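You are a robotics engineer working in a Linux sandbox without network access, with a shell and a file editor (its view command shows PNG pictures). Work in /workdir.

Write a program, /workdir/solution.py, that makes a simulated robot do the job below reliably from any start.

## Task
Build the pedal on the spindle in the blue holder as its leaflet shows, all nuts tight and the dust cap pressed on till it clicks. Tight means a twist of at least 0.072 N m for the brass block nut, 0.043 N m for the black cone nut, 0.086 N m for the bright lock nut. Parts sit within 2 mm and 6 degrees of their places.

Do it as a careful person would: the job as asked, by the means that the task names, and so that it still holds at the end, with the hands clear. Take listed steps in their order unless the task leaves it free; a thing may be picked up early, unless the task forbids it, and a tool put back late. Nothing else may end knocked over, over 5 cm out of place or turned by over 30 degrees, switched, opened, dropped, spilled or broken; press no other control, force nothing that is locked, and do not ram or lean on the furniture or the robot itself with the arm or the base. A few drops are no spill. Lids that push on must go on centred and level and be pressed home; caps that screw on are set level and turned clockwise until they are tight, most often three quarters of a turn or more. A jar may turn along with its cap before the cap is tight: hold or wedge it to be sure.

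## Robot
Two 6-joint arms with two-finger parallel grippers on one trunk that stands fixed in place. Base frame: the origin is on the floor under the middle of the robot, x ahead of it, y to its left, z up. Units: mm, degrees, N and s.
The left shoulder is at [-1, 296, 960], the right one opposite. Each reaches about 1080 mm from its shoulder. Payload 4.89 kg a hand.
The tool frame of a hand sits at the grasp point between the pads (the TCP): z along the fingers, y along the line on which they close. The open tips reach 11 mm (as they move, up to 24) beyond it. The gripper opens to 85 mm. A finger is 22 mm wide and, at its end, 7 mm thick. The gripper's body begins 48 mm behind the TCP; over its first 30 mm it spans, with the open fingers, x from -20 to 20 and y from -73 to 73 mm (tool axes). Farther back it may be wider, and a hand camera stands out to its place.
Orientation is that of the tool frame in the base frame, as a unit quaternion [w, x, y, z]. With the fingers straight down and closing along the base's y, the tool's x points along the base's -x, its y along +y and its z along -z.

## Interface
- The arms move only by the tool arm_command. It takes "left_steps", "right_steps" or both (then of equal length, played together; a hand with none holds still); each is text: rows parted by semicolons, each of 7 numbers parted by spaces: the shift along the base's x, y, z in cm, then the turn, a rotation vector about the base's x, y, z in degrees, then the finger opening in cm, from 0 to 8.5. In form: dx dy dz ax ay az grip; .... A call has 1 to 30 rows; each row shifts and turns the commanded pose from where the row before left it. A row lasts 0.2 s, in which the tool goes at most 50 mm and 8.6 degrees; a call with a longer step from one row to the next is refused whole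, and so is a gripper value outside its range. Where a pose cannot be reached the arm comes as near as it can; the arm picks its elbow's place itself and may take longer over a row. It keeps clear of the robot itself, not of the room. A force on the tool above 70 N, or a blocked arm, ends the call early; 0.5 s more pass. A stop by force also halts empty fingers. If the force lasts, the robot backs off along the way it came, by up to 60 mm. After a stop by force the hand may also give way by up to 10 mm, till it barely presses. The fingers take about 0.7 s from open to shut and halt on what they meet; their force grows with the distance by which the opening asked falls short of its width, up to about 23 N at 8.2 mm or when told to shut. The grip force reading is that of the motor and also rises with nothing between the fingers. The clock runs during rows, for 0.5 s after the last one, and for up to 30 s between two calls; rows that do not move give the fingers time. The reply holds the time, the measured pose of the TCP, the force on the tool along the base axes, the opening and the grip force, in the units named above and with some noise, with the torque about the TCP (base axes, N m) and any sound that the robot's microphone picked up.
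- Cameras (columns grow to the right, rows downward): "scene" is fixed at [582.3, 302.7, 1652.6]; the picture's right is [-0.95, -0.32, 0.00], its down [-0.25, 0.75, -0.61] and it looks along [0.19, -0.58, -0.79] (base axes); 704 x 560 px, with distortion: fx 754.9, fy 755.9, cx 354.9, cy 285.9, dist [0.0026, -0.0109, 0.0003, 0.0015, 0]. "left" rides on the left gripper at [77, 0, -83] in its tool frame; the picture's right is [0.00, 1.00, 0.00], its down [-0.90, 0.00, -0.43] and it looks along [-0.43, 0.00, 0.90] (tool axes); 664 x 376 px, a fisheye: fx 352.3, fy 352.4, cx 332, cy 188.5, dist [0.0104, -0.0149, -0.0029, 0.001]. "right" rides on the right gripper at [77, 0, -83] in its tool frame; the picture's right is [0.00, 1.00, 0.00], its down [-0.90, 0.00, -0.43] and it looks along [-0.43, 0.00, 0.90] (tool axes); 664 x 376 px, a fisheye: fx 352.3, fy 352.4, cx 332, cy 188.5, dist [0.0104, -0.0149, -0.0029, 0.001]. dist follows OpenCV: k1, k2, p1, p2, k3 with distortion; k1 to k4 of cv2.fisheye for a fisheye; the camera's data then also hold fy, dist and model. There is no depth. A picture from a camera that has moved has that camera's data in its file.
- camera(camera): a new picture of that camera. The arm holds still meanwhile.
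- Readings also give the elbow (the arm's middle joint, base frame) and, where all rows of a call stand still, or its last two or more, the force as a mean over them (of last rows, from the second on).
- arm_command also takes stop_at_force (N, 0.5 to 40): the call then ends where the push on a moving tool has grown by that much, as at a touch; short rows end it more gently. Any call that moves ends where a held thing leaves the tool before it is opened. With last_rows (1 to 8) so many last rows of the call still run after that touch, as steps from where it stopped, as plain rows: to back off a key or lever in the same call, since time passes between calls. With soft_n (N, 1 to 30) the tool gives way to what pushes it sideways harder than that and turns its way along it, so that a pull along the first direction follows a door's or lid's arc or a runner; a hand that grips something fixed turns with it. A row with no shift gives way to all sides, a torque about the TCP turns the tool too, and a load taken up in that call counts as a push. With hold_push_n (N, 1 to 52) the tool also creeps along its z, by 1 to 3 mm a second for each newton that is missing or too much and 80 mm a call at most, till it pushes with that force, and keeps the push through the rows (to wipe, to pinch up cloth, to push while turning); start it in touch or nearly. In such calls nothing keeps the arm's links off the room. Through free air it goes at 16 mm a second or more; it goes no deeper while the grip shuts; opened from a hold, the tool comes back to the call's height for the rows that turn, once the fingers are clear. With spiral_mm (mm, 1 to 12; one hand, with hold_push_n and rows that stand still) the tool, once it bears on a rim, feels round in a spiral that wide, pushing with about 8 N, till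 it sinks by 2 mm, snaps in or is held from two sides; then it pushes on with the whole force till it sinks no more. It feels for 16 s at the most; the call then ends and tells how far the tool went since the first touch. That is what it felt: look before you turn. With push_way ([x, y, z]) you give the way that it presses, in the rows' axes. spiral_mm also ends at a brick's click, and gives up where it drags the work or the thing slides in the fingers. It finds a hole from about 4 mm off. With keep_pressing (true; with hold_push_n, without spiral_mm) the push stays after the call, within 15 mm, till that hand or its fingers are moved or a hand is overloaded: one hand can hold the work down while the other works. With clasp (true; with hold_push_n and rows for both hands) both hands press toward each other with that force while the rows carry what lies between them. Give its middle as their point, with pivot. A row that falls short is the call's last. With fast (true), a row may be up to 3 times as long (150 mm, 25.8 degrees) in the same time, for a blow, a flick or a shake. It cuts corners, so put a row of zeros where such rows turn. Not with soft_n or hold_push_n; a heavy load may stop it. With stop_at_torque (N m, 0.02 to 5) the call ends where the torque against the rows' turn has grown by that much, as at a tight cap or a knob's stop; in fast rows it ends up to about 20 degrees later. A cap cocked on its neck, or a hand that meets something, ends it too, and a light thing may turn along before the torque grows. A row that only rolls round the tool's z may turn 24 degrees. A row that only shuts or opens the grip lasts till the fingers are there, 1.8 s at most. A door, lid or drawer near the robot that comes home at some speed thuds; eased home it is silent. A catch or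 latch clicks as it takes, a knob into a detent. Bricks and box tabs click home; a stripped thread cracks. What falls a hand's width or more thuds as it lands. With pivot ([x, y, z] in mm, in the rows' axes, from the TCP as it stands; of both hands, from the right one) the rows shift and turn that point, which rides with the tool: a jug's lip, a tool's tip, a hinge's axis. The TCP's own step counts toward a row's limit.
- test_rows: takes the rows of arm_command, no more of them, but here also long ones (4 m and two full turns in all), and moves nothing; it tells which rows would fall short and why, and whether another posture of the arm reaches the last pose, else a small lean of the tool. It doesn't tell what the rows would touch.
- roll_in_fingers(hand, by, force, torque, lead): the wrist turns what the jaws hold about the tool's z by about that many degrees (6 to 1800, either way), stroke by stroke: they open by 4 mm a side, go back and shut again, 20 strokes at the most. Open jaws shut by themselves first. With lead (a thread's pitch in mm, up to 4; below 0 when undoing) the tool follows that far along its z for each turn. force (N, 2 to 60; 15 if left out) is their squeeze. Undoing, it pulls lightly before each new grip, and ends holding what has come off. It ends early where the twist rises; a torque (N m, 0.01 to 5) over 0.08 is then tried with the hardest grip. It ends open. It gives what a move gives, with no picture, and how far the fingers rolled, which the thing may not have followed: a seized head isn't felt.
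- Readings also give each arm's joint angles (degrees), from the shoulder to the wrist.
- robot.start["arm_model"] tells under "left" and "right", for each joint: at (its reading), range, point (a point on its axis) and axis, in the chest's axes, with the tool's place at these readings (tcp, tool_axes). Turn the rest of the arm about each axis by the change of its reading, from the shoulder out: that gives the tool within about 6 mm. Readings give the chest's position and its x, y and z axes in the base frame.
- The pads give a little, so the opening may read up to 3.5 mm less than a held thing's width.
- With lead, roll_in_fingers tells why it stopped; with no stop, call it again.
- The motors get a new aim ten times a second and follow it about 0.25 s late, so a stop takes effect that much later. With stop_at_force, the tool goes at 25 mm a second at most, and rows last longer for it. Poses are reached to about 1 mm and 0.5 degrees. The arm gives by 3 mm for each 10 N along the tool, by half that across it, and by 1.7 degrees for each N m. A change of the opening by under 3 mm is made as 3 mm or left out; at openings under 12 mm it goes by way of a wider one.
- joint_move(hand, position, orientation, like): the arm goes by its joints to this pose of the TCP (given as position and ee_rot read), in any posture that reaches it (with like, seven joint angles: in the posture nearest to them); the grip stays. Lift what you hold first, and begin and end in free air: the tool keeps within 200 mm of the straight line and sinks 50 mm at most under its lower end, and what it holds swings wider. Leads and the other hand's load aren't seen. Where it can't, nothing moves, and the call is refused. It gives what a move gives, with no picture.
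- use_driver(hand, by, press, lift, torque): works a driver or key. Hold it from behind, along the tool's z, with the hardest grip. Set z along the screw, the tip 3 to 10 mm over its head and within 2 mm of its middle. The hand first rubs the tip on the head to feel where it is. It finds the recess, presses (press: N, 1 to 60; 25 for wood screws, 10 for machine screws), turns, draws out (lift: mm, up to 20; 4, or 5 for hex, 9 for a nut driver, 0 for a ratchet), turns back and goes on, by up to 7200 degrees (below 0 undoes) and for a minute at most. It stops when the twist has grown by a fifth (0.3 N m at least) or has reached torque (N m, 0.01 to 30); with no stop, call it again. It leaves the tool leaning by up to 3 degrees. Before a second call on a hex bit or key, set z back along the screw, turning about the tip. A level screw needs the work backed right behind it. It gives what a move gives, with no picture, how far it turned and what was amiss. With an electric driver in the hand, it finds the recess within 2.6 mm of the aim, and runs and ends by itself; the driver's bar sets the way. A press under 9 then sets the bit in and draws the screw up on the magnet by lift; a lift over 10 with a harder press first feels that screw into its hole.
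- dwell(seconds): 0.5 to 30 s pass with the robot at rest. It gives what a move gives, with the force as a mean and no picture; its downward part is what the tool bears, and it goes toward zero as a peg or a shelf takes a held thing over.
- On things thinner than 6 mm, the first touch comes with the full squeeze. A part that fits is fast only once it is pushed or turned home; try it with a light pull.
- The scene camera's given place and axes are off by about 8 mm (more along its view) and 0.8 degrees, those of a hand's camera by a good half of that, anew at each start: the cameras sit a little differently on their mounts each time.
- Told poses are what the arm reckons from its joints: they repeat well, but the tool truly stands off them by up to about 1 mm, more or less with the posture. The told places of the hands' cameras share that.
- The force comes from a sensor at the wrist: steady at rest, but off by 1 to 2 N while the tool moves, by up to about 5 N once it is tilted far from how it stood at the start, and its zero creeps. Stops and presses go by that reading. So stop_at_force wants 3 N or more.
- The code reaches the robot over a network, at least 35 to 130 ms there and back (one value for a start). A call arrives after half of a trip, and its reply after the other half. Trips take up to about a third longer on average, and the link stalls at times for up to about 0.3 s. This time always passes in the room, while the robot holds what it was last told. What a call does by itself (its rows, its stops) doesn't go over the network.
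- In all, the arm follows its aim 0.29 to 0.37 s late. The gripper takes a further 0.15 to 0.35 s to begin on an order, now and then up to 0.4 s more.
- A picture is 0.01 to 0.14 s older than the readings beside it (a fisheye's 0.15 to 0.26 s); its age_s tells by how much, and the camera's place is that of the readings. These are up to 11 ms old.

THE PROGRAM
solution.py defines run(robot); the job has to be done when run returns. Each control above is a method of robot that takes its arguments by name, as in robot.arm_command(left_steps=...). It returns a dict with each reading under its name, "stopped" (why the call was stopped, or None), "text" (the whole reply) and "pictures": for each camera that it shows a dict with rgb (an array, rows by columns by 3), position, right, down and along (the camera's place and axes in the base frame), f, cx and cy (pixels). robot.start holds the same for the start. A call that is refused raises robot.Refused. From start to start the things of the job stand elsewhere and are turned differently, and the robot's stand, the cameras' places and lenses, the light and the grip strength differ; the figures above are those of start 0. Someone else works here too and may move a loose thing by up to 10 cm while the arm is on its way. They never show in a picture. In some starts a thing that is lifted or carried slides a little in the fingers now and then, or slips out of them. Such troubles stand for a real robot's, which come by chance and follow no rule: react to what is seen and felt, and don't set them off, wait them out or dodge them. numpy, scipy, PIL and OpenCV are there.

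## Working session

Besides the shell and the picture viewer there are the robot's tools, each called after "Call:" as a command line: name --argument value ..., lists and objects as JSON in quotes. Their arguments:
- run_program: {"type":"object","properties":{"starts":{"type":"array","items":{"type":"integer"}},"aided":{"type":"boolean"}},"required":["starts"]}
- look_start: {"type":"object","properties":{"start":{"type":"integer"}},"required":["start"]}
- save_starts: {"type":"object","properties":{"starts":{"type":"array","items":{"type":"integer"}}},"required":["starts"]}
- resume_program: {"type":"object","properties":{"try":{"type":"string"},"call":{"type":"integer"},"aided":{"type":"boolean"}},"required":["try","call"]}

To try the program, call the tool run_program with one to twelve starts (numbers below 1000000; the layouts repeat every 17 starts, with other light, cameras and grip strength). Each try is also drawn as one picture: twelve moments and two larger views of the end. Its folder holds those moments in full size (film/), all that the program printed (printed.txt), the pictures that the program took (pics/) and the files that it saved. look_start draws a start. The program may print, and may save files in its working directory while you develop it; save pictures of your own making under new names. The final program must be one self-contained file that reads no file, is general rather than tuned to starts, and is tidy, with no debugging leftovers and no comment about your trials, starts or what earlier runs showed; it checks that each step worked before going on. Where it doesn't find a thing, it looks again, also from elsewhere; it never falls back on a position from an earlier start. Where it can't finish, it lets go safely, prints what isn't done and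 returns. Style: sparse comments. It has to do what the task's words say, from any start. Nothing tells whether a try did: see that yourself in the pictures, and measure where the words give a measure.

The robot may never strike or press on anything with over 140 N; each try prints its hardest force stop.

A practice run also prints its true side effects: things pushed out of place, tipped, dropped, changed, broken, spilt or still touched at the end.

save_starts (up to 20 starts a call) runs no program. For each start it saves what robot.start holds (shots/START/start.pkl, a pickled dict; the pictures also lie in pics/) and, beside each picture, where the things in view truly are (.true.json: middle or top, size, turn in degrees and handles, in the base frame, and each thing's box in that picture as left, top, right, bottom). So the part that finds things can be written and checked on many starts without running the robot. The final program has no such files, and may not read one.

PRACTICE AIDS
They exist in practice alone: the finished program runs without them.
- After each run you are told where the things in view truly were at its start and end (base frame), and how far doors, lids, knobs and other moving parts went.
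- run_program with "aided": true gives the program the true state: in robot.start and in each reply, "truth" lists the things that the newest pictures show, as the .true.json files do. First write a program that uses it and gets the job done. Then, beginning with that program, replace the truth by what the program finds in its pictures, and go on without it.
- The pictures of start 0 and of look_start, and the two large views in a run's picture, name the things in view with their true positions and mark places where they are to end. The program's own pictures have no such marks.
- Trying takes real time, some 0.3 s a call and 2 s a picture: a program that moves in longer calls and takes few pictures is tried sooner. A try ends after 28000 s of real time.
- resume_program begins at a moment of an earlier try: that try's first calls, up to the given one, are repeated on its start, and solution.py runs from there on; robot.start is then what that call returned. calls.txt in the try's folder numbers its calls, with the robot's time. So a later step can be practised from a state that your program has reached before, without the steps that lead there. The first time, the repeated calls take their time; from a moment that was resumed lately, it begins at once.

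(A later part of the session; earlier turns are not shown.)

```bash
cd /workdir/dev; ls; wc -l p*_*.py
```

```text
base.py
cache
dbg.py
dv.py
ed.py
ex1.py
ex2.py
ex3.py
ex4.py
ex5.py
ex6.py
lg.sh
mk.py
mont.py
old
p0_head.py
p1_arm.py
p2_cam.py
p3_shapes.py
p4_kit.py
p5_scene.py
p6_loose.py
p7_world.py
p90_look.py
p91_hand.py
p92_job.py
sm.sh
t3.py
t_a.py
t_b.py
t_blk.py
t_blk2.py
t_blk3.py
t_blk4.py
t_blk5.py
t_cal.py
t_cal2.py
t_chg.py
t_col.py
t_edge.py
t_fing.py
t_geo.py
t_geo2.py
t_hull.py
t_kin.py
t_leaf.py
t_loose.py
t_map.py
t_mc.py
t_mem.py
t_plan.py
t_scene.py
t_sv.sh
t_tip.py
t_tip2.py
t_wall.py
t_why.py
x1.py
x2.py
x3.py
x4.py
x5.py
x6.py
x7.py
x8.py
x9.py
   118 p0_head.py
   129 p1_arm.py
   161 p2_cam.py
   284 p3_shapes.py
    57 p4_kit.py
   104 p5_scene.py
   174 p6_loose.py
   106 p7_world.py
   275 p90_look.py
   376 p91_hand.py
   471 p92_job.py
  2255 total
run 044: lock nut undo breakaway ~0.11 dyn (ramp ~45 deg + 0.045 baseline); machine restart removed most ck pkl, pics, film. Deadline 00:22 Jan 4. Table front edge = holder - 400
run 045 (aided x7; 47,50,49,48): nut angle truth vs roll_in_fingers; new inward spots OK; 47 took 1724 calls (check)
run 047 tidy (52,54-57,59,63-68): 8/12; 64,65 OOM-killed in survey (4 GB shared) ; 55,63 frame leaned after 1st block. 59 cone truth -31 (check), 56 one 70 N stop
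```

```bash
cd /workdir/dev; cat p92_job.py
```

```text
# ---------------------------------------------------------------- building

class Step:
    """A part's place: its height over the holder's underside, or on a bolt (0 for both) over the frame's."""

    def __init__(self, name, height, bolt=None, probe=None, twist=None):
        self.name, self.height, self.bolt, self.twist = name, height, bolt, twist
        self.probe = probe  # finger opening and height at which the fingertips meet the seated ring


PITCH, THREAD, PLATE_HEIGHT = 1.0, 6.0, 86.9
STEPS = [Step('dust seal', 29.4, probe=(17.5, 33.4)), Step('ball cage', 33.2, probe=(12.2, 36.8)),
         Step('lower cup', 33.3, probe=(15.5, 39.4)), Step('frame', 33.6), Step('barrel', 39.6),
         Step('tread block', 5, bolt=1), Step('tread block', 5, bolt=-1), Step('end plate', PLATE_HEIGHT, bolt=0),
         Step('brass nut', 89.6, bolt=1, twist=0.072), Step('brass nut', 89.6, bolt=-1, twist=0.072),
         Step('upper cup', 114.8, probe=(15.5, 125.8)), Step('ball cage', 121.4, probe=(12.2, 125.8)),
         Step('cone nut', 126.2, twist=0.043), Step('washer', 135.2, probe=(12.2, 137.3)),
         Step('lock nut', 137.1, twist=0.086), Step('dust cap', 126)]
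SEARCH = [0.8 * ring * (rz(360 * k / count) @ X) for ring, count in ((1, 6), (2, 10), (3, 14)) for k in range(count)]


class Builder(Handler):
    def part(self, name, fitted=False):
        return next(p for p in self.world.parts if p.name == name and p.fitted == fitted)

    def pedal(self, skip=()):
        return [(p.shape, p.T) for p in self.world.parts if p.fitted and p not in skip] + [(SPINDLE, self.world.holder)]

    def target(self, step):
        """Where a step's part comes to rest on its rod, and the rod's tip: its shape, pose and height."""
        if step.bolt is None:
            base, tip = self.world.holder, SPINDLE_TIP
        elif step.twist:
            base, tip = self.part('end plate', True).T @ pose(-PLATE_HEIGHT * Z), BOLT_TIPS[step.bolt]
        else:
            base, tip = self.part('frame', True).T, BOLT_TIPS[step.bolt]
        seat = base @ pose([BOLT * (step.bolt or 0), 0, step.height + THREAD * bool(step.twist)])
        return seat, tip, base, base[2, 3] + tip.bounds[1, 2]

    def way_down(self, part, hold, width, seat, top):
        """How to bring a held part down a rod from height top: (cost, the part's pose at its seat, drop left), or None."""
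        world, options = self.world, []
        P = world.points([part])
        P = P[norm(P - seat[:3, 3]) < 330]
        above = world.table + SPINDLE_TOP + 10 - seat[2, 3]
        for spin in range(0, 360, 15) if part.shape in ROUND + NUTS else (0, 180):
            T = seat @ pose(R=rz(spin)) @ inv(hold)
            room = world.room(np.array([T, shifted(T, Z * (above + 10)), self.sighting(T, above), shifted(T, -40 * T[:3, 2])])).min()
            if room >= 0:
                options.append((abs(wrap(hand_yaw(T) - 90)) / 90 + max(0, 20 - room) / 10, spin, T))
        most = 0 if part.shape in NUTS + (CAP,) else min(13, max(top - seat[2, 3] - 3, 0))
        best = None
        for cost, spin, T in sorted(options, key=lambda option: option[0]):
            if best and cost > best[0]:
                break
            drop = np.inf
            for rise in np.r_[np.arange(above, 13, -6), 13, 11, 9:-1:-1]:
                if min(world.clearance(shifted(T, Z * rise), w, P) for w in (width, width + 7)) < 1:
                    break
                drop = rise
            if drop <= most and (best is None or cost + drop / 4 < best[0]):
                if world.clearance(stretch(shifted(T, Z * drop), -T[:3, 2], 40), width + 7, P, floor=1) >= 1:
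                    best = cost + drop / 4, pose(R=rz(spin)), drop
        return best

    @staticmethod
    def sighting(T, rise, aside=28):
        """The hand above T and to one side, so that its camera sees the rod beside the held part."""
        return shifted(T, rise * Z + aside * unit(np.cross(T[:3, 1], Z)))

    def sight(self, step, spin):
        """Looks at the held part and the rod's tip in one picture; returns the part's seat as seen from there."""
        world, shape, looks = self.world, self.held.shape, 0
        for aside in (28, 42, -30, 56, -44, 20):
            seat, tip, base, _ = self.target(step)
            T = self.sighting(seat @ spin @ inv(self.hold), world.table + SPINDLE_TOP + 10 - seat[2, 3], aside)
            around = place(inv(T @ self.hold) @ base, rings(3.5, [0]) + tip.solids[0].bounds.mean(0))
            hidden = shape.hides(around, place(inv(self.hold), self.mount[:3, 3])).any() and shape is not PLATE
            if (hidden and (looks or aside != 20)) or not self.route(T):
                continue
            self.travel(T)
            view, looks = self.look(), looks + 1
            held = [(shape, self.measure_hold(view))]
            if shape is BRASS_NUT:
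                plate = self.part('end plate', True)
                T, score = fit(PLATE, plate.T, [view], upright_freedom(1, 0, 2.5), 1.1, others=held + self.pedal([plate]))
                print('  plate', (T - plate.T)[:2, 3], bearing(T[:, 0]).round(1), round(score, 2))  #dbg
                plate.T = T if score > 0.5 else plate.T
                seat, tip, base, _ = self.target(step)
            ways = upright_freedom(0.9 if looks == 1 else 1.3, 0, 1.0 * (shape is PLATE))
            T, score = fit(tip, base, [view], ways, 0.5, rounds=1, others=held + self.pedal())
            off = norm((T @ inv(base) @ seat - seat)[:3, 3])
            print('  rod', aside, (T @ inv(base) @ seat - seat)[:2, 3], round(score, 2))  #dbg
            show('hand', view, held + [(tip, T)], place(held[0][1], shape.middle * .6) - aside * .36 * np.cross(view.tool[:3, 1], Z), 110 if shape in TALL or shape is PLATE else 75)  #dbg
            if score > 0.42 + 0.06 * off and off < 3.5:
                return T @ inv(base) @ seat @ spin
            if looks == 3:
                break
        if not looks:
            raise Failed('there is no clear way to the spindle')
        return seat @ spin

    def lower(self, seat, top, drop, taps):
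        """Brings the held part down its rod, tapping round where it catches; returns how far above its seat it ends."""
        arm, world, shape = self.arm, self.world, self.held.shape
        end, slack = seat[2, 3] + drop, arm.force
        catches = [top, end + 3] + [world.table + SHOULDER] * (shape in (CAGE, LOWER_CUP, UPPER_CUP)) + [top - 19.5] * (shape is BLOCK)
        at = lambda z, d=0, yaw=0: shifted(seat, Z * (z - seat[2, 3]) + d) @ pose(R=rz(yaw)) @ inv(self.hold)
        height = lambda: (arm.T @ self.hold)[2, 3]

        def descend(to, d=0, yaw=0):
            heights = [height()]
            while heights[-1] > to:
                slow = any(-3.5 < heights[-1] - z < 6 for z in catches)
                heights.append(max(heights[-1] - (1.2 if slow else 4), to))
            stopped = arm.follow(np.array([arm.T] + [at(z, d, yaw) for z in heights[1:] or heights]), stop_at_force=3.5)
            self.check_grip()
            return not stopped

        arm.line(at(world.table + SPINDLE_TOP + 10))
        if top - end < 6:
            # A nut goes on only a little way, so the rod's tip is first felt with its rim.
            aside = 2.5 * arm.T[:3, 1]
            if not (descend(top + 5, aside) and descend(top - 2, aside)) and height() > top - 1.5:
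                print('  rim', round(height() - top, 1))  #dbg
                self.hold = inv(arm.T) @ shifted(arm.T @ self.hold, Z * (top - height()))
            arm.line(at(top + 4, aside))
            arm.line(at(top + 3))
        for to in (top + 7, top + 2.5, end - 2):
            if to < height() and not descend(to):
                break
        for _ in range(4):
            print('  lower', (height() - world.table).round(1), 'end', round(end - world.table, 1), (arm.p - at(height())[:3, 3])[:2], arm.force)  #dbg
            first = stuck = height()
            if stuck < end + 1.4:
                break
            on_tip = stuck > top - 3
            slides_home = shape in ROUND and shape not in TALL and abs(stuck - world.table - SHOULDER) > 3
            for number, d in enumerate([0 * X] + SEARCH[:taps if on_tip else 0 if slides_home else 16]):
                yaw = (0, 2.5, -2.5)[number % 3] * (shape is BLOCK and not on_tip)
                arm.line(at(stuck + 2.8, d, yaw))
                if shape in NUTS and arm.force[2] < slack[2] - 4:
                    return 0.0
                if number and not on_tip and (arm.force - slack) @ unit(d) < -3.5:
                    continue
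                descend(max(stuck - 3.5, end - 2), d, yaw)
                if height() < max(stuck - 2.4, end + 1.3):
                    print('   found', number, d[:2], round(height() - stuck, 1))  #dbg
                    seat = shifted(seat, d) @ pose(R=rz(yaw))
                    break
                stuck = np.clip(height(), stuck, first + 1)
            else:
                arm.line(at(stuck + 2.8))
                descend(end - 2)
                break
            if height() > end + 1.3:
                descend(end - 2)
        return height() - seat[2, 3]

    def put_on(self, part, step, attempt):
        """Brings a part onto its rod and lets it go there."""
        arm = self.arm
        seat, _, _, top = self.target(step)
        onward = lambda hold, width: self.way_down(part, hold, width, seat, top)
        if self.held and attempt % 3 == 2:
            self.set_down()
        if not self.held:
            self.fetch(part, onward)
        plan = onward(self.hold, self.grasp.width)
        if plan is None:
            self.set_down()
            raise Failed('the %s lay badly in the fingers' % part.name)
        seat, drop = self.sight(step, plan[1]), plan[2]
        arm.clicked = False
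        try:
            left = self.lower(seat, top, drop, 30 if attempt else 16)
        except Slipped:
            left = 0.0
        # A block that stops a little high has only slid in the fingers: nothing down there could catch it.
        if left > drop + (8 if part.shape is BLOCK else 1.5) and (seat[2, 3] + left > top - 12 or not step.probe):
            raise Failed('the %s did not go down its rod' % part.name)
        if part.shape is CAP and self.grips():
            arm.rows(np.zeros((6, 3)), hold_push_n=8, push_way=[0, 0, -1])
        self.let_go(pose([*(arm.T @ self.hold)[:2, 3], seat[2, 3]], seat[:3, :3]) if step.twist else seat)
        part.fitted = True
        if not step.probe:
            arm.shift(-40 * arm.T[:3, 2], step=12)

    def press_home(self, part, opening, top):
        """Feels with the fingertips astride the spindle how high a ring lies, and rubs it in if it hangs; False if it isn't there."""
        arm, there = self.arm, False
        if norm((arm.p - part.middle)[:2]) > 25 or self.grasp not in upright_grasps(part.shape):
            self.grasp = min(upright_grasps(part.shape), key=lambda grasp: grasp.cost + abs(wrap(hand_yaw(grasp.G) - 90)))
            arm.fingers(self.grasp.width + 7)
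            self.travel(shifted(pose(part.T[:3, 3]) @ self.grasp.G, 20 * Z))
        else:
            arm.shift(Z * (part.shape.size[2] + 7), step=6)
        seated = pose(self.world.holder[:3, 3]) @ level_grasp(opening, top, 0, hand_yaw(arm.T), self.grasp.pitch).G
        arm.line(shifted(seated, Z * max(arm.p[2] - seated[2, 3], 7)), step=6)
        arm.fingers(opening)
        arm.line(shifted(seated, Z * min(arm.p[2] - seated[2, 3], 12)), step=3, stop_at_force=3)
        for radius in (0.9, 1.3, 1.6, 1.3, None):
            arm.line(shifted(seated, -4 * Z), step=1.2, stop_at_force=3)
            high = arm.p[2] - seated[2, 3]
            there |= high > -1.6 or arm.width > opening + 1.5
            print('  probe', part.name, round(high, 1), arm.force, arm.width)  #dbg
            if high < 1.7 or radius is None:
                break
            ring = [shifted(seated, Z * (high - 0.8) + radius * (rz(a) @ X)) for a in range(0, 720, 45)]
            arm.follow(np.array([arm.T] + ring + [shifted(seated, Z * (high + 2.5))]))
        arm.shift(6 * Z, step=6)
        arm.fingers(self.grasp.width + 7)
        arm.shift(-40 * arm.T[:3, 2], step=12)
        if high >= 1.7:
            print('The %s lies %.1f mm high' % (part.name, high))
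        return there

    def seen_in_place(self, part):
        """Looks at the pedal from two sides, and from two more if in doubt, for whether a part is in its place."""
        ways = upright_freedom(0.8, 1.2, 2 * (part.shape not in ROUND))
        for first in (30, -120):
            views = self.views_of(part.middle + 20 * Z * (part.shape in TALL), 2, first)
            T, score = fit(part.shape, part.T, views, ways, fineness(part.shape), others=self.pedal([part]))
            print('  seat', part.name, T[:3, 3] - part.T[:3, 3], wrap(bearing(T[:, 0]) - bearing(part.T[:, 0])).round(1), round(score, 2))  #dbg
            for view in views: show('seat', view, [(part.shape, T)])  #dbg
            if score > 0.3 and norm((T - part.T)[:3, 3]) < 3:
                if part.shape is FRAME:
                    part.T = pose([*self.world.holder[:2, 3], part.T[2, 3]], T[:3, :3])
                return True
        return False

    def reach_nut(self, nut, look):
        """Brings the upright hand astride a nut's flats, with the wrist wound back for a long turn."""
        arm, world = self.arm, self.world
        flats, P = RING_HOLDS[nut.shape][0], world.points([nut])
        P = P[norm(P - nut.middle) < 120]
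        level = max(nut.shape.size[2] - 5, 1.5) + pad_tip(flats)
        hand = lambda yaw, rise=0: pose(nut.T[:3, 3] + Z * (level + rise), hand_rot(yaw))
        clear = lambda poses: world.clearance(np.array(poses), flats + 7, P, floor=1.2) >= 1.2
        first = arm.kin.solve(hand(0))[0][0] + 168
        yaws = first - (first - bearing(nut.T[:, 0])) % 60 - np.array([0, 60, 120])
        yaw = next((yaw for yaw in yaws if clear([hand(yaw)])), yaws[0])
        rise = next((r for r in (0, 9, 18, 27) if (r > 10 or not look) and clear([hand(a, r) for a in range(0, 180, 15)])), 36)
        if norm((arm.p - nut.middle)[:2]) > 4 or arm.T[2, 2] > -0.999:
            arm.fingers(flats + 7)
            self.travel(hand(yaw, rise))
        else:
            if rise:
                arm.shift(Z * (hand(0, rise)[2, 3] - arm.p[2]), step=12)
            arm.spin(yaw - arm.joints[0] + arm.joints[-1])
        if look:
            view = self.look()
            ways = freedom([0.8 * view.tool[:3, 1], 0.8 * view.tool[:3, 0] if nut.shape is BRASS_NUT else Z], [4 * Z])
            T, score = max((fit(nut.shape, nut.T @ pose(R=rz(a)), [view], ways, 1.0, others=self.pedal([nut])) for a in (0, 20, -20)),
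                           key=lambda found: found[1])
            print('   nut', (T - nut.T)[:3, 3], wrap(bearing(T[:, 0]) - bearing(nut.T[:, 0]), 60).round(1), round(score, 2))  #dbg
            show('nut', view, [(nut.shape, T)])  #dbg
            if score > 0.35 and norm((T - nut.T)[:3, 3]) < 4:
                nut.T = T
                yaw += wrap(bearing(T[:, 0]) - yaw, 60)
                yaw -= 60 * (yaw > first + 2)
        if rise:
            arm.line(hand(yaw, 7), step=5, stop_at_force=5)
        arm.line(hand(yaw), step=1.8, stop_at_force=4)
        if arm.p[2] > hand(yaw)[2, 3] + 2.5:
            raise Failed('the fingers met something beside the ' + nut.name)

    def tighten(self, nut, step):
        """Runs a nut down in long turns until it stops, and twists it there until it is tight; False if it isn't there."""
        arm, flats = self.arm, RING_HOLDS[nut.shape][0]
        floor = self.target(step)[0][2, 3] - THREAD
        # The lock nut comes up softly, so it takes several grips to get it home.
        goal, patience = 2.6 * step.twist, 6 if nut.shape is LOCK_NUT else 2
        stopped, slips, twists = False, 0, []
        for stroke in range(32):
            self.reach_nut(nut, stopped or stroke % 3 == 0 or stroke == 1)
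            zero = self.resting_twist() if stopped else 0
            arm.fingers(flats - 9)
            there = flats - 1.5 < arm.width < flats * 1.16 + 1.5
            before, high = arm.joints[-1], nut.T[2, 3] - floor
            z0 = arm.p[2]  #dbg
            twist, cammed = self.wrench(zero, goal) if there and stopped else (0, False)
            slips += cammed and twist > step.twist + 0.025
            if twist > 0.055:
                twists.append(twist)
            elif there:
                speed = 8 if high < 1.3 else 22 if stroke else 11
                stopped = arm.spin(arm.joints[-1] - 166, speed, hold_push_n=3, stop_at_torque=0.065)
            turned = arm.joints[-1] - before
            nut.T = pose(nut.T[:3, 3] - Z * np.clip(PITCH * turned / 360, 0, max(high, 0)), rz(-turned * (not cammed)) @ nut.T[:3, :3])
            print('  stroke', stroke, 'z', round(nut.T[2, 3] - self.world.table, 1), 'dz', round(arm.p[2] - z0, 1), round(turned), bool(stopped), arm.width, arm.force, arm.moment[2])  #dbg
            stopped = bool(stopped) or high < 0.3
            arm.fingers(flats + 7)
            if not there or twist > goal or slips >= patience or len(twists) > patience + 4:
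                break
        arm.shift(36 * Z, step=12)
        if there and not twists:
            raise Hopeless('the %s does not get tight' % nut.name)
        if there and (max(twists) < step.twist + 0.02 or high > 2):
            print('The %s may not be home: it held %.3f N m, %.1f mm above its place' % (nut.name, max(twists), high))
        nut.T[2, 3] = floor
        return there

    def resting_twist(self):
        readings = []
        for _ in range(3):
            self.arm.rows(np.zeros(3))
            readings.append(self.arm.moment[2])
        return np.mean(readings)

    def wrench(self, zero, goal):
        """Turns the gripped nut on in small steps; returns the twist reached, and whether its corners forced the fingers apart."""
        arm, twists, narrowest = self.arm, [0.0], self.arm.width
        for _ in range(7):
            arm.spin(-3.5)
            twists.append(arm.moment[2] - zero)
            narrowest = min(narrowest, arm.width)
            cammed = arm.width > narrowest + 1
            if cammed or np.mean(twists[-2:]) > goal or len(twists) > 4 and max(twists) < 0.04:
                break
        print('  twist', np.round(twists[1:], 3), round(zero, 3), narrowest, arm.width)  #dbg
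        return np.convolve(twists, [0.5, 0.5]).max(), cammed

    def centre_cap(self, T):
        """Centres the cap between the fingers at T, and works it round if it has clicked; False if it isn't there."""
        arm, width = self.arm, CAP.size[0]
        arm.fingers(width + 10)
        self.travel(shifted(T, 26 * Z))
        there = self.close_in(T, Z, 26, 4)
        if there:
            arm.fingers(width - 9)
            there = abs(arm.width - width) < 2
        if there and arm.clicked:
            ring = [3.5 * rz(a) @ X + 2 * Z for a in range(0, 720, 45)]
            arm.rows(np.diff([0 * X] + ring + [0 * X], axis=0))
        print('  cap', there, arm.p - T[:3, 3], arm.force, arm.width)  #dbg
        arm.fingers(width + 10)
        arm.shift(26 * Z, step=8)
        return there

    def press_cap(self, cap):
        """Presses the cap till it clicks and stays down, leaning another way each time that its rim catches."""
        arm, holder = self.arm, self.world.holder
        over = lambda height, opening: pose([*holder[:2, 3], cap.T[2, 3] + height + pad_tip(opening)], hand_rot(bearing(holder[:, 0])))

        def touch():
            arm.line(over(CAP.size[2] - 6, 0), step=1.5, stop_at_force=3)
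            arm.rows(np.zeros((6, 3)), hold_push_n=6)
            return arm.p[2]

        tops, latched = [], 0
        for lean in [0 * X] + [rz(a) @ Y for a in (180, 0, 90, 270, 225, 45, 135, 315)] * 2:
            if (tops or not arm.clicked) and not self.centre_cap(over(12, CAP.size[0])):
                return False
            arm.fingers(0)
            self.travel(over(CAP.size[2] + 13, 0))
            rest = arm.feel()
            tops.append(touch())
            for force in (12, 18, 24, 30, 36, 42, 48, 52, 52):
                was_home = arm.clicked and force > 18
                give = 0.3 * (arm.force - rest + lean * min(force, 30) / 4) * [1, 1, 0]
                arm.rows(np.outer([0.5, 0.5, 0, 0, 0, 0], give), hold_push_n=force)
                print('  press', force, arm.p - over(CAP.size[2], 0)[:3, 3], arm.force - rest)  #dbg
                if was_home:
                    break
            arm.shift(26 * Z, step=3)
            sunk = max(tops) - touch()
            arm.shift(20 * Z, step=3)
            print('  sunk', round(sunk, 1), arm.clicked)  #dbg
            latched += arm.clicked
            if arm.clicked and (sunk > 0.85 or latched > 2):
                return True
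        return arm.clicked

    def square_up(self):
        """Turns the pedal, by one of its blocks, back from the holder's pins to the middle."""
        arm, holder, plate = self.arm, self.world.holder, self.part('end plate', True)
        T = holder @ pose([-BOLT - 3, 0, 103 + pad_tip(24)], hand_rot(0))
        arm.fingers(42)
        for _ in range(4):
            self.travel(shifted(T, 32 * Z))
            found, score = fit(PLATE, plate.T, [self.look()], upright_freedom(1, 0, 2.5), 1.1, others=self.pedal([plate]))
            askew = wrap(bearing(found[:, 0]) - bearing(holder[:, 0]), 180)
            print('  square', round(askew, 1), round(score, 2))  #dbg
            if score < 0.35 or abs(askew) < 2 or not self.close_in(T, Z, 32, 4):
                break
            arm.fingers(20)
            arm.shift(holder[:3, 1] * BOLT * np.radians(askew), step=0.5, stop_at_force=4)
            print('   turned', arm.width, arm.force, arm.p - T[:3, 3])  #dbg
            arm.fingers(42)
            arm.shift(32 * Z, step=12)
        self.travel(shifted(T, 45 * Z))
        for part in self.world.parts:
            if part.fitted:
                x, _, z = place(inv(holder), part.T[:3, 3])
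                part.T = holder @ pose([BOLT * round(x / BOLT), 0, z])

    def secure(self, part, step):
        """Makes a part fast where that is asked for; tells whether it is in its place."""
        if step.probe:
            return self.press_home(part, *step.probe)
        if step.twist:
            return self.tighten(part, step)
        return self.press_cap(part) if part.shape is CAP else self.seen_in_place(part)

    def persist(self, action, times):
        """Calls action with the number of the attempt until it goes through; tells whether it did."""
        for attempt in range(times):
            try:
                action(attempt)
                return True
            except Failed as trouble:
                print('Trying again:', trouble)
                self.withdraw()
        return False

    def prepare(self):
        """Stands up the blocks and the cap if they lie, before the pedal is in the way."""
        lies = lambda part: part.T is not None and part.T[2, 2] < 0.97
        for part in self.world.parts:
            if part.shape in (BLOCK, CAP) and lies(part) and self.way_to_shift(part):
                self.persist(lambda attempt: self.fetch(part), 3)
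                if self.held and not self.persist(lambda attempt: self.set_down(), 3):
                    raise Hopeless('the %s cannot be put down' % part.name)
        self.world.parts.sort(key=lambda part: not lies(part))

    def do(self, step):
        part = self.part(step.name)

        def fit_part(attempt):
            try:
                if not part.fitted:
                    self.put_on(part, step, attempt)
            except Lost:
                # A part that is nowhere on the bench may have dropped onto its rod.
                part.T, part.fitted = self.target(step)[0], True
                if self.secure(part, step):
                    return
                part.T, part.fitted = None, False
                raise
            if not self.secure(part, step):
                part.fitted, part.doubtful = False, True
                part.T = part.T if part.shape in TALL else None
                raise Failed('the %s is not in its place' % part.name)

        if not self.persist(fit_part, 12):
            raise Hopeless('the %s could not be fitted' % step.name)
        if part.shape is UPPER_CUP:
            self.persist(lambda attempt: self.square_up(), 2)

    def retire(self):
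        """Puts down what is still held and takes the hand clear of the work."""
        if self.world.table is not None:
            self.withdraw()
            if self.held:
                self.persist(lambda attempt: self.set_down(), 3)
            self.persist(lambda attempt: self.travel(self.world.site @ pose([-200, 0, 250], hand_rot(0))), 3)


def run(robot):
    builder, left = Builder(robot), list(STEPS)
    try:
        builder.survey()
        builder.prepare()
        while left:
            builder.do(left[0])
            left.pop(0)
        print('The pedal is built.')
    except (Failed, Hopeless, robot.Refused) as trouble:
        print('Stopped: %s. Not done: %s.' % (trouble, ', '.join(step.name for step in left)))
    builder.retire()
```

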